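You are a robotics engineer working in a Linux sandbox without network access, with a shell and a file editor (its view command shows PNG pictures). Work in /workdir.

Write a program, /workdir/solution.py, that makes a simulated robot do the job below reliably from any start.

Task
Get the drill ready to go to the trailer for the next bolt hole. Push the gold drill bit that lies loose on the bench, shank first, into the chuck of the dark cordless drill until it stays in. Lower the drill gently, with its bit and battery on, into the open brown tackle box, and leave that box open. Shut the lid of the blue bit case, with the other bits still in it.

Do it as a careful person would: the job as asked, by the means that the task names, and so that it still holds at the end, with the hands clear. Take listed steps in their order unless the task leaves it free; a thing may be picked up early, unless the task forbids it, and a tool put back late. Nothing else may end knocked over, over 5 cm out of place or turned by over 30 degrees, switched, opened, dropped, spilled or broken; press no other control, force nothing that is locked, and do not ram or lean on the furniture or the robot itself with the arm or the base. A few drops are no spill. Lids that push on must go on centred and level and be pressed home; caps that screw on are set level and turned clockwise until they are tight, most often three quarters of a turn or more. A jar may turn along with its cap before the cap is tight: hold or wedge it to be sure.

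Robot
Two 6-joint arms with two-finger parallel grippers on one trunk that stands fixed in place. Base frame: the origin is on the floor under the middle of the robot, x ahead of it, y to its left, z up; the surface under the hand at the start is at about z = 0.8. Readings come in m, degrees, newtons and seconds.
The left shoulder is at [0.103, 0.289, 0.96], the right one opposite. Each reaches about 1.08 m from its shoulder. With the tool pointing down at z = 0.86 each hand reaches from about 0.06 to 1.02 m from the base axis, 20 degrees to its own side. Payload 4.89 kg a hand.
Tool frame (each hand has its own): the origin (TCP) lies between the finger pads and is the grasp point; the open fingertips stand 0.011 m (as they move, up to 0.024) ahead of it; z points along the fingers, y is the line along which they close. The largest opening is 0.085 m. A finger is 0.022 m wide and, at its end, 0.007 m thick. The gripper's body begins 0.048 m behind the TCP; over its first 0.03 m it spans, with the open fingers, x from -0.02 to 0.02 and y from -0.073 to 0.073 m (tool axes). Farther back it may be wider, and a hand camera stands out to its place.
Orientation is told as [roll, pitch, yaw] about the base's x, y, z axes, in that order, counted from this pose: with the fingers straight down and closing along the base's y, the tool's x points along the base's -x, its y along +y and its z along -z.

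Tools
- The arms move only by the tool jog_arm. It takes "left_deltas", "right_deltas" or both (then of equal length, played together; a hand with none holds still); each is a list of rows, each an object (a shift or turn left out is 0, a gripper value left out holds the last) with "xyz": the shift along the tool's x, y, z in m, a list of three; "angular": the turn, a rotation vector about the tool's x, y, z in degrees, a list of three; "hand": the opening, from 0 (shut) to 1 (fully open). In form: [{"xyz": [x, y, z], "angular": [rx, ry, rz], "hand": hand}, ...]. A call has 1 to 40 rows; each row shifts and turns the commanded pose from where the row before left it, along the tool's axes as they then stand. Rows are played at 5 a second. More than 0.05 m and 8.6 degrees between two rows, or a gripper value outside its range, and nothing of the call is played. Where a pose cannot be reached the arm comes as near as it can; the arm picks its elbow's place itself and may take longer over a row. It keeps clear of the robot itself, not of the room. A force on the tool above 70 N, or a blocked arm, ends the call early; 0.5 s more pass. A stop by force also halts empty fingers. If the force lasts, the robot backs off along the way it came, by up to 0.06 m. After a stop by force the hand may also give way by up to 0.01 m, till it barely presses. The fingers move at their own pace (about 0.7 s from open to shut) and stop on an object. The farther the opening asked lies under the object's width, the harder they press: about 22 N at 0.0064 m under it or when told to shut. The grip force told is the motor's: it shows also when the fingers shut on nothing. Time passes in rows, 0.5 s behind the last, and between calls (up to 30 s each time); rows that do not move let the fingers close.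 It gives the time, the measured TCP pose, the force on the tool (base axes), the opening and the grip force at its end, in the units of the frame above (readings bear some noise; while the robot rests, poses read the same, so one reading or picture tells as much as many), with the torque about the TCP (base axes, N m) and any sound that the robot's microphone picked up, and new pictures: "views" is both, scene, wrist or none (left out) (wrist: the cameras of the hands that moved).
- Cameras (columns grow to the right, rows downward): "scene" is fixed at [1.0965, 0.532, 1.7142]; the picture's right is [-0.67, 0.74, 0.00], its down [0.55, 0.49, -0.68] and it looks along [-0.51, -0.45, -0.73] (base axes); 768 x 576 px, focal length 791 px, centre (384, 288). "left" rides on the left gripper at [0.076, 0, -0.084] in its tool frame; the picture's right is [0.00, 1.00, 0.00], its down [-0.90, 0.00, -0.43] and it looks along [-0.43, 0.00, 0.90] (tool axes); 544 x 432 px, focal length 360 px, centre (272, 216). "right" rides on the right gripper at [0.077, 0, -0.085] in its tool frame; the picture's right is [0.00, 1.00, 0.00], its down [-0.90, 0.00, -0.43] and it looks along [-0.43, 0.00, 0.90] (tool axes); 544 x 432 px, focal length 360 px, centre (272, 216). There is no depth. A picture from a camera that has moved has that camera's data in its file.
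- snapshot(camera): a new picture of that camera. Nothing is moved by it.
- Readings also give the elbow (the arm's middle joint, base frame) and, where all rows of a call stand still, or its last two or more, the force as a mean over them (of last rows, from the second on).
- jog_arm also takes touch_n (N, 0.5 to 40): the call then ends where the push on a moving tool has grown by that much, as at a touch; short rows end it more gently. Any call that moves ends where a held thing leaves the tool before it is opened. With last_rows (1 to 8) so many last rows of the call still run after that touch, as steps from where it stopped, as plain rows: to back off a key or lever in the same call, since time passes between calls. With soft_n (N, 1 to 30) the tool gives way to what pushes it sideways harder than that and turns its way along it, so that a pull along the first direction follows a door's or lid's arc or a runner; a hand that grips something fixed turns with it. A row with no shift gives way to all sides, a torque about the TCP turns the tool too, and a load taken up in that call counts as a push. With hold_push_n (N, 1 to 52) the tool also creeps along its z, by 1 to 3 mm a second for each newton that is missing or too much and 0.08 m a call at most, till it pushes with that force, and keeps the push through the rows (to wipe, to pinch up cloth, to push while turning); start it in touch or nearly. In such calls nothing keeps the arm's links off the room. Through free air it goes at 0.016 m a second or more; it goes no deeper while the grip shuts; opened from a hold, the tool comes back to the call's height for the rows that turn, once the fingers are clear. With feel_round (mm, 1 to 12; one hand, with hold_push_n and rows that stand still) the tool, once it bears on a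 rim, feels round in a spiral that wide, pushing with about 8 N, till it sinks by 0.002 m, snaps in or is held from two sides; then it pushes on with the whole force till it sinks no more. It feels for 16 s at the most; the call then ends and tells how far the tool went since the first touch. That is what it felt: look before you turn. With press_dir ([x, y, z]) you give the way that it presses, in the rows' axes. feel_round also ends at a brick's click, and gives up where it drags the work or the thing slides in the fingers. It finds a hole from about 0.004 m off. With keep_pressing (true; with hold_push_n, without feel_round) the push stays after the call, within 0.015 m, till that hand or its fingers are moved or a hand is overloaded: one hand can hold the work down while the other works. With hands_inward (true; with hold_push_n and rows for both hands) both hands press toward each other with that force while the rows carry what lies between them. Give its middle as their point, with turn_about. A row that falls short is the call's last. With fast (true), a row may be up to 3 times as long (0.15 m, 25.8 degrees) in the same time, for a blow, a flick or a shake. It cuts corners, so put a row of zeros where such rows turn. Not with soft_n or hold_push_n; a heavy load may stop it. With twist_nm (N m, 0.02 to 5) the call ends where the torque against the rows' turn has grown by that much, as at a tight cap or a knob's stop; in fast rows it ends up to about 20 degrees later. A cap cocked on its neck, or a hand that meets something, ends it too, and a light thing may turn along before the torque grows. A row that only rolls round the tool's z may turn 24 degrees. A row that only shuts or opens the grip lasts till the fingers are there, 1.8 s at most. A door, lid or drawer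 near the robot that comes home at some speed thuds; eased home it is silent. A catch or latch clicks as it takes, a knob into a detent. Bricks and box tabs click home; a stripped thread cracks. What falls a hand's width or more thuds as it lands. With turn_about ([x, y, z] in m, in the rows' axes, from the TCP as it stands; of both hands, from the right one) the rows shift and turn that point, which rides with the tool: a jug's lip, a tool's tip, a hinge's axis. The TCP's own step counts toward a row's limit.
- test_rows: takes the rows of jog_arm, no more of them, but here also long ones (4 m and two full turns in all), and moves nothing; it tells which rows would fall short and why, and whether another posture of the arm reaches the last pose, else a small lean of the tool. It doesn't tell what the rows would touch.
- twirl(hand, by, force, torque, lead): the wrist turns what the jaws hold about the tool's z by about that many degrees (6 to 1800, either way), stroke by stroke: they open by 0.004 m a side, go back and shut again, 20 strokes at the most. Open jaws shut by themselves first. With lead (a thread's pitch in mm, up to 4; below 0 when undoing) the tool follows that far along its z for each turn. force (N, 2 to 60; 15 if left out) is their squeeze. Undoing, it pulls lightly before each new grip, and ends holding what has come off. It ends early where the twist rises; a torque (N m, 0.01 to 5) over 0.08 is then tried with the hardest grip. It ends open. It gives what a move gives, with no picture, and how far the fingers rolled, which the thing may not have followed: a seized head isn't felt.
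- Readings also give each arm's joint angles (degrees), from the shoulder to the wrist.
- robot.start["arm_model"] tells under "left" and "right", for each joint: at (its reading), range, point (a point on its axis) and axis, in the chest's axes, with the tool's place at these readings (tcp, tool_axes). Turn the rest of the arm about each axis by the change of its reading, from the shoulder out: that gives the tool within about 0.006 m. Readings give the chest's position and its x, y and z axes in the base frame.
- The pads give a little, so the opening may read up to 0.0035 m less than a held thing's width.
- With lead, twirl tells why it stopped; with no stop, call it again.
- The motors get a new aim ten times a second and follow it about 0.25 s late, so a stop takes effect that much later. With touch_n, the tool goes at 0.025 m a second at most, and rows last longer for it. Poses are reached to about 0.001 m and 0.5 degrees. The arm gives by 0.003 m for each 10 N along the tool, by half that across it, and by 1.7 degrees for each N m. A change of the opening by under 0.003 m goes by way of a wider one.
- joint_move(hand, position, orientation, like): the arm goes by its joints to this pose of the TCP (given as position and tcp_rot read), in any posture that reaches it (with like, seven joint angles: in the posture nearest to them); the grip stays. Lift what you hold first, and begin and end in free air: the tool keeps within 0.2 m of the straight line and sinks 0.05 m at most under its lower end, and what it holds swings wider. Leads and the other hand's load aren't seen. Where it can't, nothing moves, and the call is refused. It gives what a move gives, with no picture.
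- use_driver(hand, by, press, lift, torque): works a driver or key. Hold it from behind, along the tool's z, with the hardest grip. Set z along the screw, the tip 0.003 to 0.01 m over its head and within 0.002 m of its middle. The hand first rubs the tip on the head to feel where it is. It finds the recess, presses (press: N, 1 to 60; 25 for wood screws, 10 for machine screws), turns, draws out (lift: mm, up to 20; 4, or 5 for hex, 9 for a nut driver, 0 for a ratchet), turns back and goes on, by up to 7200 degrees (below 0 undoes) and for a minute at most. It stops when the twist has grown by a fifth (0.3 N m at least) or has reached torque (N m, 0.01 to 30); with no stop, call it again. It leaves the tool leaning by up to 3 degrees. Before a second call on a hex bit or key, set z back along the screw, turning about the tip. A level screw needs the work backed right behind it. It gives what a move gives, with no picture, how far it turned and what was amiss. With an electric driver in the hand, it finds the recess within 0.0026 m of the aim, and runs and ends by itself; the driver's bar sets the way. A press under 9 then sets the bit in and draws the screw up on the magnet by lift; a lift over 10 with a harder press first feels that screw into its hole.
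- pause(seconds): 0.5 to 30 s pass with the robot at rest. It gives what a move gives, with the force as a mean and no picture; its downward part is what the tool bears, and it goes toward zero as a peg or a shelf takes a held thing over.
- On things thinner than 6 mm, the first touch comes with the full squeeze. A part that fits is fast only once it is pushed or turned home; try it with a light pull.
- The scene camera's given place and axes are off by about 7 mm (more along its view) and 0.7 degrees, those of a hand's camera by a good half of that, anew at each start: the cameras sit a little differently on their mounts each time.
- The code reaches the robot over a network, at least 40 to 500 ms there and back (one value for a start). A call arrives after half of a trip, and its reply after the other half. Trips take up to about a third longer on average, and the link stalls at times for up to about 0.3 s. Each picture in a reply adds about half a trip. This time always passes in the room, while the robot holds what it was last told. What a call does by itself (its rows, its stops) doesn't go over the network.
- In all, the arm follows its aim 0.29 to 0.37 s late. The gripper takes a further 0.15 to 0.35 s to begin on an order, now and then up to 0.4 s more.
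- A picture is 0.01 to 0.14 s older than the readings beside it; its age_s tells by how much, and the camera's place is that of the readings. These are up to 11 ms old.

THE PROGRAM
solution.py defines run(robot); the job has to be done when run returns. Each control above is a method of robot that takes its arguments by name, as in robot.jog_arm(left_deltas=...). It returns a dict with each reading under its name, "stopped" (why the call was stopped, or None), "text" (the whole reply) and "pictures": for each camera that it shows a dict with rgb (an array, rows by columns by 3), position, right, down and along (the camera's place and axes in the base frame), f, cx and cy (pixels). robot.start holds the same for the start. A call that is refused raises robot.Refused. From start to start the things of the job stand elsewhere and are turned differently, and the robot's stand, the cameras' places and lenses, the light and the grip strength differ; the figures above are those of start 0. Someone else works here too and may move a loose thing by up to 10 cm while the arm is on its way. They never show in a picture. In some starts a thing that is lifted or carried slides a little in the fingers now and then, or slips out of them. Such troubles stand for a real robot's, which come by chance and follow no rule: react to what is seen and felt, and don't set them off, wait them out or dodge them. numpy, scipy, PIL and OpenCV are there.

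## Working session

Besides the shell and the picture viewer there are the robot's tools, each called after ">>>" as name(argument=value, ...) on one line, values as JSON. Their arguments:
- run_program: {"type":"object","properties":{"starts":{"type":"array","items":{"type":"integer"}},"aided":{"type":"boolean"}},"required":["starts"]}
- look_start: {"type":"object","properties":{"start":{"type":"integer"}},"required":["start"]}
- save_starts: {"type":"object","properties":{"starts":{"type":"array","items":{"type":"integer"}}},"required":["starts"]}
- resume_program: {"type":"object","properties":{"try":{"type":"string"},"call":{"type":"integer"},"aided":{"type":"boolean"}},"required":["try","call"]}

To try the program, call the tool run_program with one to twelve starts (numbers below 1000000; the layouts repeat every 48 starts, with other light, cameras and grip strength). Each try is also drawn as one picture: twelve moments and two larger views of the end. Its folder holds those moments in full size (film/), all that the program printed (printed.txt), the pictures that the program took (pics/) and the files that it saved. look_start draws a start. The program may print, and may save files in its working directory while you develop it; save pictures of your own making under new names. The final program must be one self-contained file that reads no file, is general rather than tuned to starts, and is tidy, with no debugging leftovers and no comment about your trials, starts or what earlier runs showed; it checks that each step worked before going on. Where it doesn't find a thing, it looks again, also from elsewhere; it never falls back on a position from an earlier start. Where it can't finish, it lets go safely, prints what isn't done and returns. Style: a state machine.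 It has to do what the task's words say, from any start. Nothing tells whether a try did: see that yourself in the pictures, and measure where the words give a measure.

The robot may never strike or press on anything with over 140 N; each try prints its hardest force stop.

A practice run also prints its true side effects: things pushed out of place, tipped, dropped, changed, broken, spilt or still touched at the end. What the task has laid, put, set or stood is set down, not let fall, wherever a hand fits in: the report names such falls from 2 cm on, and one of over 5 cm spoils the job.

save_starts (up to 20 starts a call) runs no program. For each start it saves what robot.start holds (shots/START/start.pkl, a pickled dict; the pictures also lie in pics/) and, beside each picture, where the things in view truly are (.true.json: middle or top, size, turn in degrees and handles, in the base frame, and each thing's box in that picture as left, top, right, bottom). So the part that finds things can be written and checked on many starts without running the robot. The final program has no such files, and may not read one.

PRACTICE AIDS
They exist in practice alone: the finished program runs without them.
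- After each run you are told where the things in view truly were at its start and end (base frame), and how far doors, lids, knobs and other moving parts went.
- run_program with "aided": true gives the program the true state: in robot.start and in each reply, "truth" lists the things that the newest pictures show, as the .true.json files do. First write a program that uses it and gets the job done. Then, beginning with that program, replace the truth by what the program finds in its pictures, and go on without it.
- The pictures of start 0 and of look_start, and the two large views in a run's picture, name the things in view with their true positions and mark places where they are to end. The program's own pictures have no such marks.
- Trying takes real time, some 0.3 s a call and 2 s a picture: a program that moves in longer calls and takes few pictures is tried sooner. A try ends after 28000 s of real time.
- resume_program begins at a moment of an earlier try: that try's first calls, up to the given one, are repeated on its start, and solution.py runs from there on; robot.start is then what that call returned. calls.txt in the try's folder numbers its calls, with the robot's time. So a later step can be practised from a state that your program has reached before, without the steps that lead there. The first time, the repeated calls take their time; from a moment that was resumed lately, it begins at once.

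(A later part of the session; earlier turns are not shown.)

```bash
cd /workdir && ls && wc -l src/* && cat src/a_geometry.py src/b_arm.py
```

```text
pics
runs
shots
solution.py
src
start0
tmp
tools
  110 src/a_geometry.py
   86 src/b_arm.py
   95 src/c_things.py
  118 src/d_plan.py
   54 src/e_driver.py
  226 src/f_views.py
  191 src/g_find.py
  189 src/h_tasks.py
 1069 total
import functools
import itertools
from dataclasses import dataclass, replace

import cv2
import numpy as np
from scipy.ndimage import map_coordinates
from scipy.optimize import least_squares
from scipy.spatial import ConvexHull
from scipy.spatial.transform import Rotation

# ======================================================================================
# Geometry: poses are 4 x 4 matrices, lengths are in metres and angles in degrees.
# ======================================================================================

EX, EY, EZ = np.eye(3)
HANDS = ("left", "right")


def unit(v):
    v = np.asarray(v, float)
    return v / np.maximum(np.linalg.norm(v, axis=-1, keepdims=True), 1e-12)


def pose(position=(0, 0, 0), rotation=np.eye(3)):
    position, rotation = np.asarray(position, float), np.asarray(rotation, float)
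    out = np.zeros(np.broadcast_shapes(position.shape[:-1], rotation.shape[:-2]) + (4, 4))
    out[..., :3, :3], out[..., :3, 3], out[..., 3, 3] = rotation, position, 1
    return out


def turn(axis, degrees, about=(0, 0, 0)):
    """The pose that turns space about an axis through a point."""
    vector = unit(axis) * np.radians(np.asarray(degrees, float))[..., None]
    rotation = Rotation.from_rotvec(vector.reshape(-1, 3)).as_matrix()
    rotation = rotation.reshape(vector.shape + (3,))
    return pose(about - rotation @ np.asarray(about, float), rotation)


def aimed(position, z, x):
    """The pose at a position whose z is given and whose x comes nearest to the given x."""
    z = unit(z)
    x = unit(x - z * np.sum(x * z, axis=-1, keepdims=True))
    return pose(position, np.stack(np.broadcast_arrays(x, np.cross(z, x), z), axis=-1))


def placed(place):
    """The pose of an (x, y, yaw) on the floor plan."""
    place = np.asarray(place, float)
    return pose(place * (1, 1, 0), turn(EZ, place[..., 2])[..., :3, :3])


def nudge(values):
    """The pose of a shift followed by a rotation vector."""
    return pose(values[:3], Rotation.from_rotvec(values[3:], degrees=True).as_matrix())


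def inverse(poses):
    back = np.swapaxes(poses[..., :3, :3], -1, -2)
    return pose(-(back @ poses[..., :3, 3:])[..., 0], back)


def apply(poses, points):
    points = np.asarray(points, float)
    if points.ndim == 1:
        return poses[..., :3, :3] @ points + poses[..., :3, 3]
    return points @ np.swapaxes(poses[..., :3, :3], -1, -2) + poses[..., None, :3, 3]


def turn_between(a, b):
    """The rotation vector that leads from pose a to pose b, in the axes of a."""
    return Rotation.from_matrix(a[:3, :3].T @ b[:3, :3]).as_rotvec(degrees=True)


def gap(a, b):
    """The distance and the angle between two poses."""
    return np.linalg.norm(a[:3, 3] - b[:3, 3]), np.linalg.norm(turn_between(a, b))


def line(a, b, step=0.01, angle=3.0):
    """Even steps from pose a (left out) to pose b."""
    distance, degrees = gap(a, b)
    count = max(1, int(np.ceil(max(distance / step, degrees / angle) - 1e-6)))
    share = np.arange(1, count + 1)[:, None] / count
    turns = Rotation.from_rotvec(share * turn_between(a, b), degrees=True).as_matrix()
    return pose(a[:3, 3] + share * (b[:3, 3] - a[:3, 3]), a[:3, :3] @ turns)


def beads(a, b, radius, count):
    """A row of spheres (x, y, z, radius) from a to b."""
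    return np.column_stack([np.linspace(a, b, count), np.full(count, radius)])


def block(low, high, frame=np.eye(4), rounding=0.0):
    """A cuboid between two corners in a frame, as (pose of its middle, half sizes, rounding)."""
    low, high = np.asarray(low, float), np.asarray(high, float)
    return frame @ pose((low + high) / 2), np.abs(high - low) / 2, rounding


def rod(a, b, radius):
    """The capsule round the line from a to b, as a rounded cuboid."""
    along = np.subtract(b, a)
    return block(np.full(3, -radius), radius + np.linalg.norm(along) * EZ,
                 aimed(a, along, np.array([0.31, 0.53, 0.79])), radius)


def moved(blocks, frame):
    return [(frame @ middle, half, rounding) for middle, half, rounding in blocks]


# ======================================================================================
# The arms: kinematics, and the spheres that stand for their links and hands.
# ======================================================================================

SHOULDER = {"left": np.array([0.06, 0.42, 0.96]), "right": np.array([0.06, -0.42, 0.96])}
INWARD = {"left": -1.0, "right": 1.0}
UPPER_ARM, FOREARM, WRIST_ASIDE, WRIST_AHEAD, WRIST_TO_TCP = 0.425, 0.392, 0.134, 0.1, 0.2421
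JOINT_LOW = np.array([-150, -85, 14, -58, 18, -168.0])
JOINT_HIGH = np.array([150, 105, 152, 215, 162, 168.0])
TOOL_DOWN = np.diag([-1.0, 1.0, -1.0])
FULL_OPENING = 0.085
PAD_HALF_WIDTH = 0.011
CAMERA_MOUNT = aimed((0.0769, 0, -0.08465), (-0.4297, 0, 0.9030), EY)
ARM_MARGIN, HAND_MARGIN, FINGER_MARGIN = 0.012, 0.003, 0.0
LINKS = ((0, 1, 0.060, 8), (1, 2, 0.064, 4), (3, 4, 0.048, 10), (5, 6, 0.052, 5),
         (7, 8, 0.048, 4), (9, 10, 0.046, 4))
LINK_RADII = np.concatenate([np.full(count, radius) for _, _, radius, count in LINKS])


def fingertip(opening):
    """How far the fingertips stand ahead of the TCP at an opening."""
    return 0.0244 - 0.0134 * (opening / FULL_OPENING) ** 2.6


def forward(hand, joints):
    """The tool's poses and the middles of the link spheres for rows of joint angles."""
    heading, lift, elbow, pitch, swing, roll = np.radians(joints).T[..., None]
    out = np.cos(heading) * EX + np.sin(heading) * EY
    left = np.cross(EZ, out)
    inward = INWARD[hand] * left
    upper = SHOULDER[hand] + UPPER_ARM * (np.sin(lift) * out + np.cos(lift) * EZ)
    fore = upper + FOREARM * (np.sin(lift + elbow) * out + np.cos(lift + elbow) * EZ)
    dip = lift + elbow - pitch
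    ahead = np.cos(dip) * out - np.sin(dip) * EZ
    bend = fore + WRIST_ASIDE * inward
    wrist = bend + WRIST_AHEAD * ahead
    z = np.sin(swing) * np.cross(left, ahead) + np.cos(swing) * left
    x = -np.cos(roll) * ahead - np.sin(roll) * np.cross(ahead, z)
    ends = (SHOULDER[hand] + 0.138 * inward, upper + 0.138 * inward, upper, upper, fore,
            fore - 0.015 * inward, bend, bend - 0.015 * ahead, wrist, wrist - 0.02 * z,
            wrist + 0.085 * z)
    links = [np.linspace(ends[a], ends[b], count, axis=1) for a, b, _, count in LINKS]
    return aimed(wrist + WRIST_TO_TCP * z, z, x), np.concatenate(links, axis=1)


def joints_for(hand, tools):
    """Joint angles for rows of tool poses; NaN where a pose is out of reach."""
    x, z = tools[:, :3, 0], tools[:, :3, 2]
    wrist = tools[:, :3, 3] - WRIST_TO_TCP * z - SHOULDER[hand]
    with np.errstate(invalid="ignore"):
        reach = np.sqrt(wrist[:, 0] ** 2 + wrist[:, 1] ** 2 - WRIST_ASIDE ** 2)
        heading = np.arctan2(wrist[:, 1], wrist[:, 0]) - np.arctan2(INWARD[hand] * WRIST_ASIDE, reach)
        out = np.cos(heading)[:, None] * EX + np.sin(heading)[:, None] * EY
        dip = np.arctan2(-np.sum(z * out, 1), -z[:, 2])
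        swing = np.arccos(np.sum(z * np.cross(EZ, out), 1))
        far, high = reach - WRIST_AHEAD * np.cos(dip), wrist[:, 2] + WRIST_AHEAD * np.sin(dip)
        elbow = np.arccos((far ** 2 + high ** 2 - UPPER_ARM ** 2 - FOREARM ** 2)
                          / (2 * UPPER_ARM * FOREARM))
    lift = np.arctan2(far, high) - np.arctan2(FOREARM * np.sin(elbow), UPPER_ARM + FOREARM * np.cos(elbow))
    ahead = np.cos(dip)[:, None] * out - np.sin(dip)[:, None] * EZ
    roll = np.arctan2(-np.sum(x * np.cross(ahead, z), 1), -np.sum(x * ahead, 1))
    return np.degrees(np.column_stack([heading, lift, elbow, lift + elbow - dip, swing, roll]))


def hand_spheres(opening):
    """The gripper and its camera as spheres in the tool frame, margins included."""
    tip, half = fingertip(opening), opening / 2
    body = [beads((0, 0, -0.160), (0, 0, -0.128), 0.040, 2),
            beads((0, -0.020, -0.068), (0, 0.020, -0.068), 0.020, 3),
            beads((0, -0.028, -0.094), (0, 0.028, -0.094), 0.020, 3),
            beads((0.026, 0, -0.112), (0.054, 0, -0.116), 0.013, 2),
            [(0.084, 0, -0.098, 0.021)]]
    fingers = []
    for side in (-1, 1):
        body.append(beads((-0.043, side * 0.009, -0.091), (-0.043, side * 0.009, -0.109), 0.013, 2))
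        body.append(beads((0, side * (half + 0.020), tip - 0.053),
                          (0, side * (0.050 + 0.2 * half), -0.061 - 0.5 * half), 0.017, 3))
        for x in (-0.007, 0, 0.007):
            fingers.append([(x, side * (half + 0.004), tip - 0.004, 0.004)])
        for x in (-0.0055, 0.0055):
            fingers.append(beads((x, side * (half + 0.0065), tip - 0.012),
                                 (x, side * (half + 0.008), tip - 0.036), 0.0065, 3))
    return np.vstack([np.vstack(body) + (0, 0, 0, HAND_MARGIN),
                      np.vstack(fingers) + (0, 0, 0, FINGER_MARGIN)])
```

```bash
cd /workdir && cat src/c_things.py src/d_plan.py src/e_driver.py
```

```text
# ======================================================================================
# The things of the job: their sizes and shapes, each in its own frame. Blocks stand for them
# in planning; hulls (the corners of convex parts) stand for them in pictures.
# ======================================================================================

BENCH_Z = 0.8
BIT_LENGTH, BIT_RADIUS, CHUCK_DEPTH = 0.116, 0.0045, 0.022


def slab(low, high, rounding=0.0, frame=np.eye(4)):
    """The hull of a cuboid whose edges along z are rounded."""
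    angles = np.radians(np.add.outer([0, 90, 180, 270], [0, 45, 90] if rounding else [45])).ravel()
    around = np.column_stack([np.cos(angles), np.sin(angles)])
    quarter = np.repeat([(1, 1), (0, 1), (0, 0), (1, 0)], len(around) // 4, axis=0)
    rim = np.where(quarter, np.subtract(high[:2], rounding), np.add(low[:2], rounding)) + rounding * around
    return apply(frame, [(x, y, z) for z in (low[2], high[2]) for x, y in rim])


def spindle(*stations, y=0.0):
    """The hull of a round body along z, from its (z, radius) stations."""
    return np.array([(radius * np.cos(a), y + radius * np.sin(a), z)
                     for z, radius in stations for a in np.arange(12) * np.pi / 6])


def prism(half_width, *outline):
    """The hull of an outline in (y, z), drawn out to both sides along x."""
    return np.array([(x, y, z) for x in (-half_width, half_width) for y, z in outline])


# The bench's frame lies at the inner foot of its backboard's free end; x runs along that board.
BENCH_TOP = slab((0.0, -0.80, BENCH_Z), (1.3, 0.0, BENCH_Z))
BOARD_HULLS = [slab((0, 0, BENCH_Z), (1.3, 0.025, BENCH_Z + 0.15))]
BENCH_BLOCKS = [block((-0.3, -1.2, 0.6), (2, 0.3, BENCH_Z)),
                block((-0.005, -0.005, 0.6), (2, 0.03, BENCH_Z + 0.155)),
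                block((0.70, -0.40, BENCH_Z), (0.88, -0.26, BENCH_Z + 0.28))]

# The box's frame lies under its middle; x points to its hinge.
BOX_X, BOX_Y, BOX_WALL, BOX_FLOOR, BOX_RIM = 0.130, 0.150, 0.004, BENCH_Z + 0.004, BENCH_Z + 0.19
BOX_LID = pose((0.127, 0, BOX_RIM + 0.015)) @ turn(EY, 98)
BOX_HULLS = [slab((-0.129, -0.149, BENCH_Z), (0.129, 0.149, BOX_RIM), 0.018),
             slab((-0.260, -0.147, -0.012), (0.0, 0.147, -0.002), 0.008, BOX_LID)]
BOX_BLOCKS = [block((-BOX_X, -BOX_Y, BENCH_Z), (BOX_WALL - BOX_X, BOX_Y, BOX_RIM)),
              block((BOX_X - BOX_WALL, -BOX_Y, BENCH_Z), (BOX_X + 0.005, BOX_Y, BOX_RIM + 0.015)),
              block((-BOX_X, -BOX_Y, BENCH_Z), (BOX_X, BOX_WALL - BOX_Y, BOX_RIM)),
              block((-BOX_X, BOX_Y - BOX_WALL, BENCH_Z), (BOX_X, BOX_Y, BOX_RIM)),
              block((-0.282, -BOX_Y, -0.016), (0.004, BOX_Y, 0.004), BOX_LID),
              block((-0.145, -0.072, 0.0), (-0.112, 0.072, 0.048), BOX_LID)]

# The case's frame lies under the middle of its hinge; x points to its front.
CASE_HINGE, CASE_DEPTH, CASE_HALF = np.array([0, 0, BENCH_Z + 0.02]), 0.143, 0.085


def case_lid(angle):
    return pose(CASE_HINGE) @ turn(EY, -angle)


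def case_hulls(angle):
    return [slab((0.003, -CASE_HALF, BENCH_Z), (CASE_DEPTH, CASE_HALF, BENCH_Z + 0.02), 0.014),
            slab((0.003, -CASE_HALF, 0.0), (CASE_DEPTH, CASE_HALF, 0.005), 0.010, case_lid(angle))]


def case_blocks(angle):
    return [block((-0.005, -0.088, BENCH_Z), (0.17, 0.088, BENCH_Z + 0.025)),
            block((0.0, -0.088, -0.004), (0.160, 0.088, 0.010), case_lid(angle))]


# The drill's frame lies in the chuck's mouth: z points out of the chuck, y away from the battery.
DRILL_HULLS = [
    spindle((0.0, 0.012), (-0.010, 0.017)),
    spindle((-0.010, 0.018), (-0.018, 0.020), (-0.053, 0.020)),
    spindle((-0.053, 0.023), (-0.080, 0.026)),
    spindle((-0.080, 0.027), (-0.100, 0.029), (-0.170, 0.028), (-0.181, 0.020), y=0.001),
    slab((-0.017, -0.137, 0.020), (0.017, -0.091, 0.135), 0.016, turn(EX, 90)),
    prism(0.008, (-0.065, -0.090), (-0.065, -0.072), (-0.030, -0.066), (-0.030, -0.090)),
    prism(0.031, (-0.154, -0.124), (-0.154, -0.024), (-0.143, -0.027), (-0.135, -0.065), (-0.135, -0.124)),
    prism(0.037, (-0.205, -0.116), (-0.205, 0.001), (-0.180, 0.001), (-0.154, -0.027), (-0.154, -0.116))]
DRILL_BLOCKS = [
    block((-0.016, -0.016, -0.030), (0.016, 0.016, 0.0), rounding=0.008),
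    block((-0.021, -0.021, -0.075), (0.021, 0.021, -0.008), rounding=0.015),
    block((-0.027, -0.027, -0.100), (0.027, 0.027, -0.052), rounding=0.015),
    block((-0.029, -0.030, -0.182), (0.029, 0.036, -0.080), rounding=0.015),
    block((-0.014, -0.040, -0.090), (0.014, -0.025, -0.058)),
    block((-0.031, -0.037, -0.106), (0.031, -0.027, -0.092)),
    block((-0.008, -0.066, -0.090), (0.008, -0.040, -0.070)),
    block((-0.031, -0.154, -0.125), (0.031, -0.131, -0.055)),
    block((-0.031, -0.154, -0.055), (0.031, -0.138, -0.024)),
    block((-0.037, -0.205, -0.116), (0.037, -0.154, -0.027)),
    block((-0.037, -0.205, -0.030), (0.037, -0.180, 0.001)),
    block((-0.037, -0.037, -0.020), (0.037, 0.0, 0.002), pose((0, -0.155, -0.026)) @ turn(EX, -45))]
DRILL_HANDLE = block((-0.0215, -0.140, -0.137), (0.0215, -0.020, -0.091), rounding=0.010)
DRILL_ON_BACK = pose((0, 0, BENCH_Z + 0.176)) @ turn(EX, 18.9)
DRILL_RESTS = [DRILL_ON_BACK] + [pose((0, 0, BENCH_Z + 0.028)) @ turn(EY, side * 90) @ turn(EZ, -side * 3.3)
                                 for side in (-1, 1)]


# ======================================================================================
# Planning: clearance among cuboids, and paths through joint space.
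# ======================================================================================

STAND = [block((-0.13, -0.56, 0.70), (0.17, 0.56, 0.80)), block((-0.13, -0.04, 0.8), (-0.05, 0.04, 2.0))]
JOINT_SWEEP = np.array([1.0, 1.0, 0.8, 0.5, 0.4, 0.2])


def arm_blocks(hand, tool):
    """An arm at rest as cuboids, for the other arm to keep clear of."""
    links = forward(hand, joints_for(hand, tool[None]))[1][0]
    ends = np.cumsum([0] + [count for *_, count in LINKS])
    blocks = [rod(links[a], links[b - 1], LINK_RADII[a]) for a, b in zip(ends[:-1], ends[1:])]
    return blocks + [block((-0.045, -0.078, -0.16), (0.045, 0.078, 0.03), tool),
                     block((0.04, -0.03, -0.13), (0.11, 0.03, -0.07), tool)]


def sphere_gaps(middles, radii, blocks):
    """The least gap to any cuboid, for each row of spheres."""
    least = np.full(len(middles), 1.0)
    middles = middles.astype(np.float32)
    for frame, half, rounding in blocks:
        over = np.abs((middles - frame[:3, 3].astype(np.float32)) @ frame[:3, :3].astype(np.float32))
        over -= (half - rounding).astype(np.float32)
        inside = np.minimum(np.maximum(np.maximum(over[..., 0], over[..., 1]), over[..., 2]), 0)
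        np.maximum(over, 0, out=over)
        distance = np.sqrt(np.einsum("...i,...i", over, over)) + inside
        least = np.minimum(least, (distance - radii).min(axis=1) - rounding)
    return least


class Space:
    """One arm among obstacles. `load` is what it holds, as spheres in the tool frame;
    `touched` are obstacles that the fingers and the load, but nothing else, may meet."""

    def __init__(self, hand, blocks, opening, load=None, touched=()):
        self.hand, self.blocks, self.touched = hand, list(blocks) + STAND, list(touched)
        self.spheres = hand_spheres(opening)
        self.bulky = self.spheres[:, 2] < -0.03
        if load is not None:
            self.spheres = np.vstack([self.spheres, load])
            self.bulky = np.concatenate([self.bulky, np.zeros(len(load), bool)])

    def room(self, joints):
        """The clearance beyond the margins for rows of joint angles; -1 where out of range."""
        room = np.full(len(joints), -1.0)
        valid = np.all((joints >= JOINT_LOW) & (joints <= JOINT_HIGH), axis=1)
        if valid.any():
            tools, links = forward(self.hand, joints[valid])
            carried, radii = apply(tools, self.spheres[:, :3]), self.spheres[:, 3]
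            own = np.linalg.norm(carried[:, ::3, None] - links[:, None, :21:2], axis=-1)
            room[valid] = np.min([
                sphere_gaps(links[:, 3:], LINK_RADII[3:] + ARM_MARGIN, self.blocks + self.touched),
                sphere_gaps(carried, radii, self.blocks),
                sphere_gaps(carried[:, self.bulky], radii[self.bulky], self.touched),
                (own - radii[::3, None] - LINK_RADII[:21:2]).min(axis=(1, 2))], axis=0)
        return room

    def room_at(self, tools):
        """The clearance at tool poses, in an array of any shape."""
        return self.room(joints_for(self.hand, tools.reshape(-1, 4, 4))).reshape(tools.shape[:-2])

    def path(self, start, goal, wanted=0.03):
        """Tool poses that lead from one pose to another with as much room as can be had."""
        ends = joints_for(self.hand, np.array([start, goal]))
        ends[0] = np.clip(ends[0], JOINT_LOW, JOINT_HIGH)
        at_ends = self.room(ends)
        if np.isnan(ends).any() or at_ends[1] < 0:
            return None
        for least in (wanted, wanted / 3, 0.0):
            def free(a, b):
                joints = self.between(a, b)
                away = np.abs((joints[:, None] - ends) * JOINT_SWEEP).max(axis=2)
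                return self.room(joints) >= np.minimum(least, (at_ends - 0.002 + 0.0012 * away).min(axis=1))
            corners = self.search(ends, free)
            if corners is not None:
                joints = np.vstack([self.between(a, b) for a, b in zip(corners[:-1], corners[1:])])
                return forward(self.hand, joints)[0]
        return None

    @staticmethod
    def between(a, b):
        count = int(np.abs((b - a) * JOINT_SWEEP).max() / 1.0) + 1
        return np.linspace(a, b, count + 1)[1:]

    def search(self, ends, free):
        """Grows a tree from either end until they join, then cuts the corners."""
        if free(*ends).all():
            return ends
        random = np.random.default_rng(0)
        low = np.maximum(JOINT_LOW, ends.min(axis=0) - (30, 45, 35, 35, 35, 40))
        high = np.minimum(JOINT_HIGH, ends.max(axis=0) + (30, 10, 30, 35, 35, 40))
        trees = [[[ends[0]]], [[ends[1]]]]

        def grow(tree, target):
            branch = min(tree, key=lambda b: np.abs((b[-1] - target) * JOINT_SWEEP).sum())
            clear = free(branch[-1], target)
            reached = len(clear) if clear.all() else int(np.argmin(clear)) - 2
            if reached > 0:
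                tree.append(branch + [self.between(branch[-1], target)[reached - 1]])
            return reached > 0, clear.all()

        for attempt in range(300):
            one, other = trees[attempt % 2], trees[1 - attempt % 2]
            if grow(one, random.uniform(low, high))[0] and grow(other, one[-1][-1])[1]:
                corners = trees[0][-1] + trees[1][-1][-2::-1]
                break
        else:
            return None
        for _ in range(40):
            if len(corners) > 2:
                i, j = np.sort(random.choice(len(corners) - 1, 2, replace=False))
                a, b = (corners[k] + random.uniform() * (corners[k + 1] - corners[k]) for k in (i, j))
                if free(a, b).all():
                    corners = corners[:i + 1] + [a, b] + corners[j + 1:]
        return corners


# ======================================================================================
# The robot's controls, in terms of poses.
# ======================================================================================

class Setback(Exception):
    """A step did not work out; the state machine looks again and decides anew."""


class Driver:
    """Moves the arms along poses and keeps the newest readings."""

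    def __init__(self, robot):
        self.robot, self.reading = robot, robot.start

    def tool(self, hand):
        angles = Rotation.from_euler("xyz", self.reading[hand + "_tcp_rot"], degrees=True)
        return pose(self.reading[hand + "_position"], angles.as_matrix() @ TOOL_DOWN)

    def opening(self, hand):
        return self.reading[hand + "_gripper_width"]

    def force(self, hand):
        """The mean force on the tool at rest."""
        self.reading = self.robot.pause(seconds=0.8)
        return np.array(self.reading[hand + "_mean force"])

    def jog(self, hand, rows, **options):
        """Plays rows; gives the reason for a stop, or None."""
        for first in range(0, len(rows), 40):
            self.reading = self.robot.jog_arm(**{hand + "_deltas": rows[first:first + 40]}, **options)
            if self.reading["stopped"]:
                return self.reading["stopped"]
        return None

    def follow(self, hand, poses, step=0.04, angle=7.5, **options):
        """Leads the tool through poses, easing in and out; gives the reason for a stop, or None."""
        track = [self.tool(hand)]
        for goal in poses:
            track.extend(line(track[-1], goal, step / 8, angle / 8))
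        rows_to = np.cumsum([0] + [max(np.divide(gap(a, b), (step, angle))) for a, b in zip(track, track[1:])])
        marks, here = [], 0.0
        while here < rows_to[-1] - 1e-6:
            here += min(1.0, 0.35 + 0.5 * here, 0.25 + 0.4 * (rows_to[-1] - here))
            marks.append(min(np.searchsorted(rows_to, here - 1e-6), len(track) - 1))
        rows = []
        for a, b in zip([0] + marks, marks):
            rows.append({"xyz": apply(inverse(track[a]), track[b][:3, 3]).tolist(),
                         "angular": turn_between(track[a], track[b]).tolist()})
        return self.jog(hand, rows + [{}], **options)

    def grip(self, hand, opening):
        self.jog(hand, [{"hand": float(np.clip(opening / FULL_OPENING, 0, 1))}, {}])
```

```bash
cd /workdir && cat src/f_views.py src/g_find.py
```

```text
# ======================================================================================
# Pictures: their geometry, and what each pixel's colour says about the surface it shows.
# ======================================================================================

SURFACES = ("floor", "bench", "box", "case", "drill", "wood")
# For each surface: log of green, of red over green and of blue over green, then their spreads.
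TINTS = np.array([(5.18, 0.032, -0.063, 0.22, 0.018, 0.022),
                  (4.76, 0.076, -0.124, 0.21, 0.026, 0.036),
                  (4.41, 0.128, -0.118, 0.23, 0.020, 0.031),
                  (4.57, -0.170, 0.010, 0.26, 0.070, 0.060),
                  (4.40, 0.001, -0.006, 0.30, 0.023, 0.038),
                  (4.81, 0.157, -0.336, 0.33, 0.013, 0.034)], np.float32)
BLACK_LEVEL = np.array([-11.9, -15.6, -2.0], np.float32)


def tints(rgb, blur):
    logs = np.log(np.maximum(cv2.GaussianBlur(rgb.astype(np.float32), (0, 0), blur) - BLACK_LEVEL, 12))
    return np.stack([logs[..., 1], logs[..., 0] - logs[..., 1], logs[..., 2] - logs[..., 1]], axis=-1)


def likelihoods(tint):
    """How well a tint suits each surface, along a new first axis."""
    return np.stack([(1 + (tint - row[:3]) ** 2 @ (0.25 / row[3:] ** 2)) ** -3.5 / row[3:].prod() for row in TINTS])


def colour_cast(views):
    """The shift of tint under which the views of one camera suit the surfaces best."""
    seen = np.vstack([view.tint[::12, ::12][view.hidden[::12, ::12] == 0] for view in views])
    best = np.zeros(3, np.float32)
    for step in (0.018, 0.004):
        casts = [best + step * np.float32([0, a, b]) for a, b in itertools.product(range(-4, 5), repeat=2)]
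        best = max(casts, key=lambda cast: np.log(likelihoods(seen - cast).sum(axis=0) + 20).sum())
    return best


def grey(rgb, blur):
    return cv2.GaussianBlur(rgb.astype(np.float32).mean(axis=2), (0, 0), blur) + 10


def sample(image, pixels):
    return map_coordinates(image, [pixels[..., 1], pixels[..., 0]], order=1, mode="nearest")


def peak_of(values, steps):
    """For each row of values, the step at the middle of its highest peak."""
    weights = np.maximum(values - 0.6 * values.max(axis=1, keepdims=True), 0) + 1e-9
    weights *= np.abs(steps - steps[values.argmax(axis=1), None]) < 3
    return weights @ steps / weights.sum(axis=1)


def corners(solid):
    frame, half, _ = solid
    return apply(frame, list(itertools.product(*[(-h, h) for h in half])))


class Camera:
    """How a hand's camera sits on its tool, and its colour cast."""

    def __init__(self):
        self.mount, self.cast = CAMERA_MOUNT, np.zeros(3, np.float32)


class View:
    """A hand camera's picture. `hidden` marks where the robot itself is in the way."""

    def __init__(self, camera, picture, opening, other_arm):
        self.camera, self.rgb = camera, np.asarray(picture["rgb"], np.uint8)
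        axes = np.column_stack([picture[key] for key in ("right", "down", "along")])
        self.tool = pose(picture["position"], Rotation.from_matrix(axes).as_matrix()) @ inverse(CAMERA_MOUNT)
        self.focal, self.middle = picture["f"], np.array([picture["cx"], picture["cy"]]) - 0.5
        self.size = np.array(self.rgb.shape[1::-1])
        self.tint = tints(self.rgb, 1.0)
        half, tip = opening / 2, fingertip(opening)
        fingers = [[(x, side * y, z) for x in (-0.013, 0.0125) for y, z in
                    ((half - 0.002, tip), (half + 0.012, tip), (half - 0.002, -0.07), (half + 0.04, -0.05))]
                   for side in (-1, 1)]
        self.robot_hulls = [apply(self.tool, finger) for finger in fingers] + [corners(b) for b in other_arm + STAND]

    @property
    def frame(self):
        return self.tool @ self.camera.mount

    def hidden(self):
        return self.mask(self.robot_hulls)

    def shares(self):
        """For each surface, how likely each pixel is to show it."""
        likely = likelihoods(self.tint - self.camera.cast)
        likely[0] += 1
        return dict(zip(SURFACES, likely / likely.sum(axis=0)))

    def project(self, points):
        """The pixels of points; those behind the camera land far outside the picture."""
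        seen = apply(inverse(self.frame), points)
        return self.middle + self.focal * seen[..., :2] / np.maximum(seen[..., 2:], 1e-5)

    def shows(self, pixels, border=2):
        return np.all((pixels >= border) & (pixels <= self.size - 1 - border), axis=-1)

    def rays(self, pixels):
        flat = (np.asarray(pixels, float) - self.middle) / self.focal
        return unit(np.concatenate([flat, np.ones_like(flat[..., :1])], axis=-1) @ self.frame[:3, :3].T)

    def on_level(self, pixels, z):
        """Where the rays of pixels meet the level plane at a height."""
        rays, origin = self.rays(pixels), self.frame[:3, 3]
        return origin + rays * (z - origin[2]) / np.minimum(rays[..., 2:], -1e-3)

    def mask(self, hulls):
        """The pixels that hulls cover."""
        mask, back = np.zeros(self.rgb.shape[:2], np.uint8), inverse(self.frame)
        for hull in hulls:
            seen = apply(back, hull)
            ahead, behind = seen[seen[:, 2] > 0.02], seen[seen[:, 2] <= 0.02]
            if len(ahead):
                share = (ahead[:, None, 2:] - 0.02) / (ahead[:, None, 2:] - behind[:, 2:])
                seen = np.vstack([ahead, (ahead[:, None] + share * (behind - ahead[:, None])).reshape(-1, 3)])
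                pixels = self.middle + self.focal * seen[:, :2] / seen[:, 2:]
                cv2.fillConvexPoly(mask, cv2.convexHull(np.round(pixels * 8).astype(np.int32)), 1, shift=3)
        return mask

    def from_above(self, images, corner, cell, size):
        """Images of this view laid onto the level plane through a corner, and the warp that does so."""
        plan = np.column_stack([(cell, 0, 0, 0), (0, cell, 0, 0), (*corner, 1)])
        lens = np.column_stack([self.focal * EX, self.focal * EY, (*self.middle, 1), np.zeros(3)])
        warp = lens @ inverse(self.frame) @ plan
        return [cv2.warpPerspective(image, warp, size, flags=cv2.WARP_INVERSE_MAP + cv2.INTER_LINEAR)
                for image in images], warp

    def descent(self):
        """For each pixel, the sine of the angle at which its ray goes down."""
        return -self.rays(np.indices(self.size).T)[..., 2].astype(np.float32)


# ======================================================================================
# Calibration of the hand cameras.
# ======================================================================================

MOUNT_ERROR = np.array([0.003, 0.003, 0.005, 0.35, 0.35, 0.35])
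STRIP_X, STRIP_Y, STRIP_Z, STRIP_ASIDE = 0.011, (0.0435, 0.04855), (-0.0262, 0.0075), -0.0007


class Calibration:
    """Finds how the cameras truly sit: from the bright strips on the open fingers, and from the
    pattern of the bench top as seen from several sides."""

    def __init__(self, cameras):
        self.cameras, self.values = list(cameras), np.zeros(12)
        self.strips, self.patterns, self.matches = [], [], []

    def add_fingers(self, view):
        """Takes in a view with fully open fingers."""
        (inner, outer), (near, far) = STRIP_Y, STRIP_Z
        edges = ([(inner, z, -1, 0) for z in np.linspace(near + 0.003, far - 0.002, 10)]
                 + [(outer, z, 1, 0) for z in np.linspace(near + 0.003, far - 0.009, 8)]
                 + [(y, near, 0, -1) for y in np.linspace(inner + 0.0015, outer - 0.0015, 5)])
        points = apply(view.tool, [(STRIP_X, side * y + STRIP_ASIDE, z) for side in (-1, 1) for y, z, _, _ in edges])
        outward = np.array([(0, side * y, z) for side in (-1, 1) for _, _, y, z in edges]) @ view.tool[:3, :3].T
        along = np.cross(outward, view.tool[:3, 0])
        image = grey(view.rgb, 0.8)
        shifts = np.array(list(itertools.product(np.arange(-0.015, 0.0151, 0.001), repeat=3)))[:, None]
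        inside, outside = (sample(image, view.project(points + k * outward + shifts)) for k in (-0.0012, 0.0012))
        contrast = np.minimum(inside / outside, 2.5).mean(axis=1)
        if contrast.max() > 1.4:
            spots = points + shifts[contrast.argmax()]
            pixels = view.project(spots)
            normals = unit(view.project(spots + 1e-4 * along) - pixels)[:, ::-1] * (1, -1)
            normals *= np.sign(np.sum(normals * (view.project(spots + 1e-4 * outward) - pixels), axis=1))[:, None]
            steps = np.arange(-6.5, 6.6, 0.25)
            profiles = sample(image, pixels[:, None] + steps[:, None] * normals[:, None])
            pixels += peak_of(profiles[:, :-4] - profiles[:, 4:], steps[2:-2])[:, None] * normals
            self.strips.append((view, points, along, pixels))

    def add_bench(self, view, bare):
        """Takes in a view, with a mask of where it shows the bare bench top."""
        (flat, valid), warp = view.from_above([np.log(grey(view.rgb, 0.6)), bare & (view.descent > 0.62)],
                                              (0.15, -0.55, BENCH_Z), 0.0015, (700, 740))
        pattern = cv2.GaussianBlur(flat, (0, 0), 1.3) - cv2.GaussianBlur(flat, (0, 0), 4)
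        valid = cv2.erode(valid, np.ones((27, 27), np.uint8), borderValue=0)
        for earlier, other, also, other_warp in self.patterns[:10]:
            cells = self.same_spots(pattern, other, valid & also)
            if len(cells):
                self.matches.append((view, cv2.perspectiveTransform(cells[:, :1], warp)[:, 0],
                                     earlier, cv2.perspectiveTransform(cells[:, 1:], other_warp)[:, 0]))
        self.patterns.append((view, pattern, valid, warp))

    @staticmethod
    def same_spots(one, other, valid):
        """Pairs of cells that show the same spot in two patterns."""
        spots = cv2.goodFeaturesToTrack(one, 40, 0.02, 14, mask=valid, blockSize=15) if valid.any() else None
        pairs = []
        for x, y in [] if spots is None else spots[:, 0].astype(int):
            likeness = cv2.matchTemplate(cv2.getRectSubPix(other, (45, 45), (int(x), int(y))),
                                         one[y - 12:y + 13, x - 12:x + 13], cv2.TM_CCOEFF_NORMED)
            _, best, _, (u, v) = cv2.minMaxLoc(likeness)
            if best > 0.75 and 0 < u < 20 and 0 < v < 20:
                near = likeness[v - 1:v + 2, u - 1:u + 2].astype(float)
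                slope = np.array([near[1, 2] - near[1, 0], near[2, 1] - near[0, 1]]) / 2
                cross = (near[2, 2] + near[0, 0] - near[0, 2] - near[2, 0]) / 4
                bend = -np.array([[near[1, 2] + near[1, 0] - 2 * best, cross],
                                  [cross, near[2, 1] + near[0, 1] - 2 * best]])
                if np.linalg.eigvalsh(bend)[0] > 0.015:
                    pairs.append([(x, y), (x + u - 10, y + v - 10) + np.linalg.solve(bend, slope)])
        return np.array(pairs, float)

    def misfits(self, values):
        for camera, own in zip(self.cameras, values.reshape(2, 6) * MOUNT_ERROR):
            camera.mount = CAMERA_MOUNT @ nudge(own)
        misfits = [0.7 * values]
        for view, points, along, pixels in self.strips:
            expected = view.project(points)
            way, off = unit(view.project(points + 1e-4 * along) - expected), pixels - expected
            misfits.append((off[:, 0] * way[:, 1] - off[:, 1] * way[:, 0]) / 0.4)
        for one, pixels, other, others in self.matches:
            apart = one.on_level(pixels, BENCH_Z) - other.on_level(others, BENCH_Z)
            misfits.append(apart[:, :2].ravel() / (0.0003 * np.sqrt(4 + len(apart))))
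        return np.concatenate(misfits)

    def solve(self):
        self.values = least_squares(self.misfits, self.values, loss="soft_l1", max_nfev=25).x
        self.misfits(self.values)


# ======================================================================================
# Finding things: a coarse search by colour among voxels, then a fit of outlines to edges.
# ======================================================================================

WORK_CORNER, WORK_SIZE = np.array([0.10, -0.60]), np.array([1.15, 1.25])
PLACE_STEPS = np.array([0.001, 0.001, 0.3, 0.5])


@dataclass(frozen=True)
class Thing:
    """A thing on the bench. `place` is (x, y, yaw), and for the case also its lid's angle;
    `rest` tells which way the drill lies; `support` is the share of its outline that was seen."""

    kind: str
    place: tuple
    rest: int = 0
    support: float = 0.0

    @property
    def frame(self):
        return placed(self.place[:3]) @ (DRILL_RESTS[self.rest] if self.kind == "drill" else np.eye(4))

    @property
    def hulls(self):
        own = case_hulls(self.place[3]) if self.kind == "case" else HULLS[self.kind]
        frame = self.frame
        return [apply(frame, hull) for hull in own]

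    @property
    def blocks(self):
        return moved(case_blocks(self.place[3]) if self.kind == "case" else BLOCKS[self.kind], self.frame)


HULLS = {"wood": BOARD_HULLS, "box": BOX_HULLS, "drill": DRILL_HULLS}
BLOCKS = {"wood": BENCH_BLOCKS, "box": BOX_BLOCKS, "drill": DRILL_BLOCKS + [DRILL_HANDLE]}
FORMS = {"wood": [Thing("wood", (0, 0, 0))], "box": [Thing("box", (0, 0, 0))],
         "case": [Thing("case", (0, 0, 0, angle)) for angle in (112, 60, 0)],
         "drill": [Thing("drill", (0, 0, 0), rest) for rest in range(3)]}


def depth_in(hulls, points):
    """About how far points lie inside the union of hulls; below zero outside."""
    planes = [ConvexHull(hull).equations for hull in hulls]
    return np.max([-(points @ p[:, :3].T + p[:, 3]).max(axis=-1) for p in planes], axis=0)


def evidence(view, kind):
    """For each pixel, how much its colour speaks for and against a thing. Other things, which
    may stand in front of it, count for little."""
    shares, shown = view.shares, 1 - view.hidden
    bare = shares["floor"] + shares["bench"]
    return shares[kind] * shown, (bare + 0.3 * (1 - bare - shares[kind])) * shown


def candidates(kind, views, cell=0.01):
    """The places, best first, where a thing's shape is best filled with its colour in all views."""
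    size = tuple(np.round(WORK_SIZE / cell).astype(int).tolist())
    top = max(hull[:, 2].max() for hull in FORMS[kind][0].hulls)
    levels = BENCH_Z + 0.01 + (top - BENCH_Z) * np.array([0, 0.1, 0.22, 0.36, 0.55, 0.8])
    volume = np.zeros((len(levels), 2) + size[::-1], np.float32)
    for view in views:
        images = [cv2.GaussianBlur(image * (view.descent > 0.1), (0, 0), 2) for image in evidence(view, kind)]
        for layer, z in zip(volume, levels):
            if view.frame[2, 3] > z + 0.03:
                layer += view.from_above(images, (*WORK_CORNER, z), cell, size)[0]
    volume = (volume[:, 0] + 0.03) / (volume[:, 0] + 2 * volume[:, 1] + 0.3)
    found = []
    for form in FORMS[kind]:
        reach = int(min(0.5, max(np.linalg.norm(hull[:, :2], axis=1).max() for hull in form.hulls)) / cell) + 5
        x, y = np.meshgrid(*[cell * np.arange(-reach, reach + 1)] * 2)
        depth = np.array([depth_in(form.hulls, np.dstack([x, y, np.full_like(x, z)])) for z in levels])
        within = np.hypot(x, y) < cell * reach
        inside, around = within & (depth > -0.005), within & (depth < -0.012) & (depth > -0.04)
        kernels = (inside / inside.sum() - around / around.sum()).astype(np.float32)
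        for yaw in np.arange(-180, 180, 7.5):
            spin = cv2.getRotationMatrix2D((reach, reach), -yaw, 1)
            scores = sum(cv2.filter2D(layer, -1, cv2.warpAffine(kernel, spin, x.shape), borderType=cv2.BORDER_CONSTANT)
                         for layer, kernel in zip(volume, kernels) if kernel.any())
            _, score, _, at = cv2.minMaxLoc(scores)
            found.append((score, replace(form, place=(*WORK_CORNER + cell * np.array(at), yaw, *form.place[3:]))))
    distinct = []
    for _, thing in sorted(found, key=lambda pair: -pair[0]):
        if not any(thing.rest == other.rest and thing.place[3:] == other.place[3:]
                   and np.all(np.less(gap(thing.frame, other.frame), (0.08, 25))) for other in distinct):
            distinct.append(thing)
    return distinct


def outline(view, hulls, others, spacing=5):
    """Even points on the visible outline of hulls: for each, the two corners that it lies between
    (numbered through all hulls), its share of the way, and its outward normal in the picture."""
    points = np.vstack(hulls)
    pixels, ahead = view.project(points), apply(inverse(view.frame), points)[:, 2] > 0.03
    ends, shares, first = [np.zeros((0, 2), int)], [np.zeros(0)], 0
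    for hull in hulls:
        own = first + np.nonzero(ahead[first:first + len(hull)])[0]
        ring = own[cv2.convexHull(pixels[own].astype(np.float32), returnPoints=False)[:, 0]] if len(own) > 2 else []
        for a, b in zip(ring, np.roll(ring, -1)):
            count = min(200, int(np.linalg.norm(pixels[a] - pixels[b]) / spacing + 0.6))
            ends.append(np.tile((a, b), (count, 1)))
            shares.append((np.arange(count) + 0.5) / max(count, 1))
        first += len(hull)
    ends, shares = np.vstack(ends), np.concatenate(shares)[:, None]
    spots = points[ends[:, 0]] * (1 - shares) + points[ends[:, 1]] * shares
    at = view.project(spots)
    normals = unit(pixels[ends[:, 1]] - pixels[ends[:, 0]])[:, ::-1] * (1, -1)
    keep = view.shows(at, 5) & (sample(view.mask(hulls), at + 2.5 * normals) == 0)
    keep &= sample(cv2.dilate(view.hidden, np.ones((7, 7), np.uint8)), at) == 0
    keep[keep] = ~blocked(view.frame[:3, 3], spots[keep], others)
    return ends[keep], shares[keep], at[keep], normals[keep]


def blocked(eye, points, hulls):
    """Whether a hull stands between the eye and each point."""
    out = np.zeros(len(points), bool)
    for hull in hulls:
        planes = ConvexHull(hull).equations
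        height, rate = planes[:, :3] @ eye + planes[:, 3], (points - eye) @ planes[:, :3].T + 1e-12
        enters = np.where(rate < 0, -height / rate, 0).max(axis=1, initial=0)
        out |= enters < np.where(rate > 0, -height / rate, 0.98).min(axis=1, initial=0.98)
    return out


def edges(view, share, pixels, normals, reach):
    """Along each normal, how far off a sharp edge with more of a surface inside than outside lies,
    and how plain it is, from 0 to 1."""
    steps = np.arange(-reach - 3, reach + 3.1, 0.5)
    spots = pixels[:, None] + steps[:, None] * normals[:, None]
    tint = np.stack([sample(view.tint[..., k], spots) for k in range(3)], axis=-1) * (1, 3, 3)
    sharp = np.linalg.norm(tint[:, 7:-5] - tint[:, 5:-7], axis=-1)
    own = sample(share, spots)
    drop = (own[:, :-12] + own[:, 2:-10] - own[:, 10:-2] - own[:, 12:]) / 2
    strength = sharp * np.maximum(drop + 0.1 * own[:, :-12], 0)
    nearness = 1 - 0.5 * (steps[6:-6] / reach) ** 2
    return peak_of(strength * nearness, steps[6:-6]), np.minimum(strength.max(axis=1) / 0.03, 1)


def fit_outline(hulls_of, values, views, share_of, others=(), reaches=(14, 8, 4, 3), firmness=0.02):
    """Moves hulls, which `hulls_of` gives for values of about a millimetre's effect each, until
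    their outline lies on the edges in the views. Gives the values and the share that lies on edges."""
    values, first = np.array(values, float), np.array(values, float)
    for reach in reaches:
        marks = []
        for view in views:
            ends, shares, pixels, normals = outline(view, hulls_of(values), others)
            off, plain = edges(view, share_of(view), pixels, normals, reach)
            marks.append((view, ends, shares, pixels + off[:, None] * normals, normals, plain))

        def offsets(trial):
            points = np.vstack(hulls_of(trial))
            return np.concatenate([np.sum((view.project(points[ends[:, 0]] * (1 - shares) + points[ends[:, 1]] * shares)
                                           - found) * normals, axis=1) for view, ends, shares, found, normals, _ in marks])

        off, plain = offsets(values), np.concatenate([mark[-1] for mark in marks])
        if len(off) < 12:
            return values, 0.0
        slopes = np.column_stack([offsets(values + step) - off for step in np.eye(len(values))])
        change = np.zeros(len(values))
        for scale in np.linspace(reach, 0.25 * reach, 6):
            weighed = slopes.T * plain / (1 + ((off + slopes @ change) / scale) ** 2) ** 2
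            change = -np.linalg.solve(weighed @ slopes + firmness * np.eye(len(values)),
                                      weighed @ off + firmness * (values - first))
        values = values + change
    return values, float(np.mean(plain * (np.abs(off + slopes @ change) < 2)))


def refined(thing, views, others, **options):
    steps = PLACE_STEPS[:len(thing.place)]
    values, support = fit_outline(lambda v: replace(thing, place=tuple(v * steps)).hulls, thing.place / steps,
                                  views, lambda view: view.shares[thing.kind], others, **options)
    return replace(thing, place=tuple(values * steps), support=support)


def agreement(thing, views):
    """By how many pixels the colours within a thing's outline speak for it rather than against it."""
    return sum(np.subtract(*evidence(view, thing.kind))[view.mask(thing.hulls) > 0].sum() for view in views)


def find(kind, views, others=()):
    """The best place of a thing in the views."""
    def merit(thing):
        return thing.support * max(agreement(thing, views), 1)

    best = max((refined(thing, views, others) for thing in candidates(kind, views)[:3]), key=merit)
    if kind == "box":
        x, y, yaw = best.place
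        best = max((refined(replace(best, place=(x, y, yaw + quarter)), views, others, reaches=(20, 14, 8, 4, 3))
                    for quarter in (0, 90, 180, 270)), key=merit)
    return best
```

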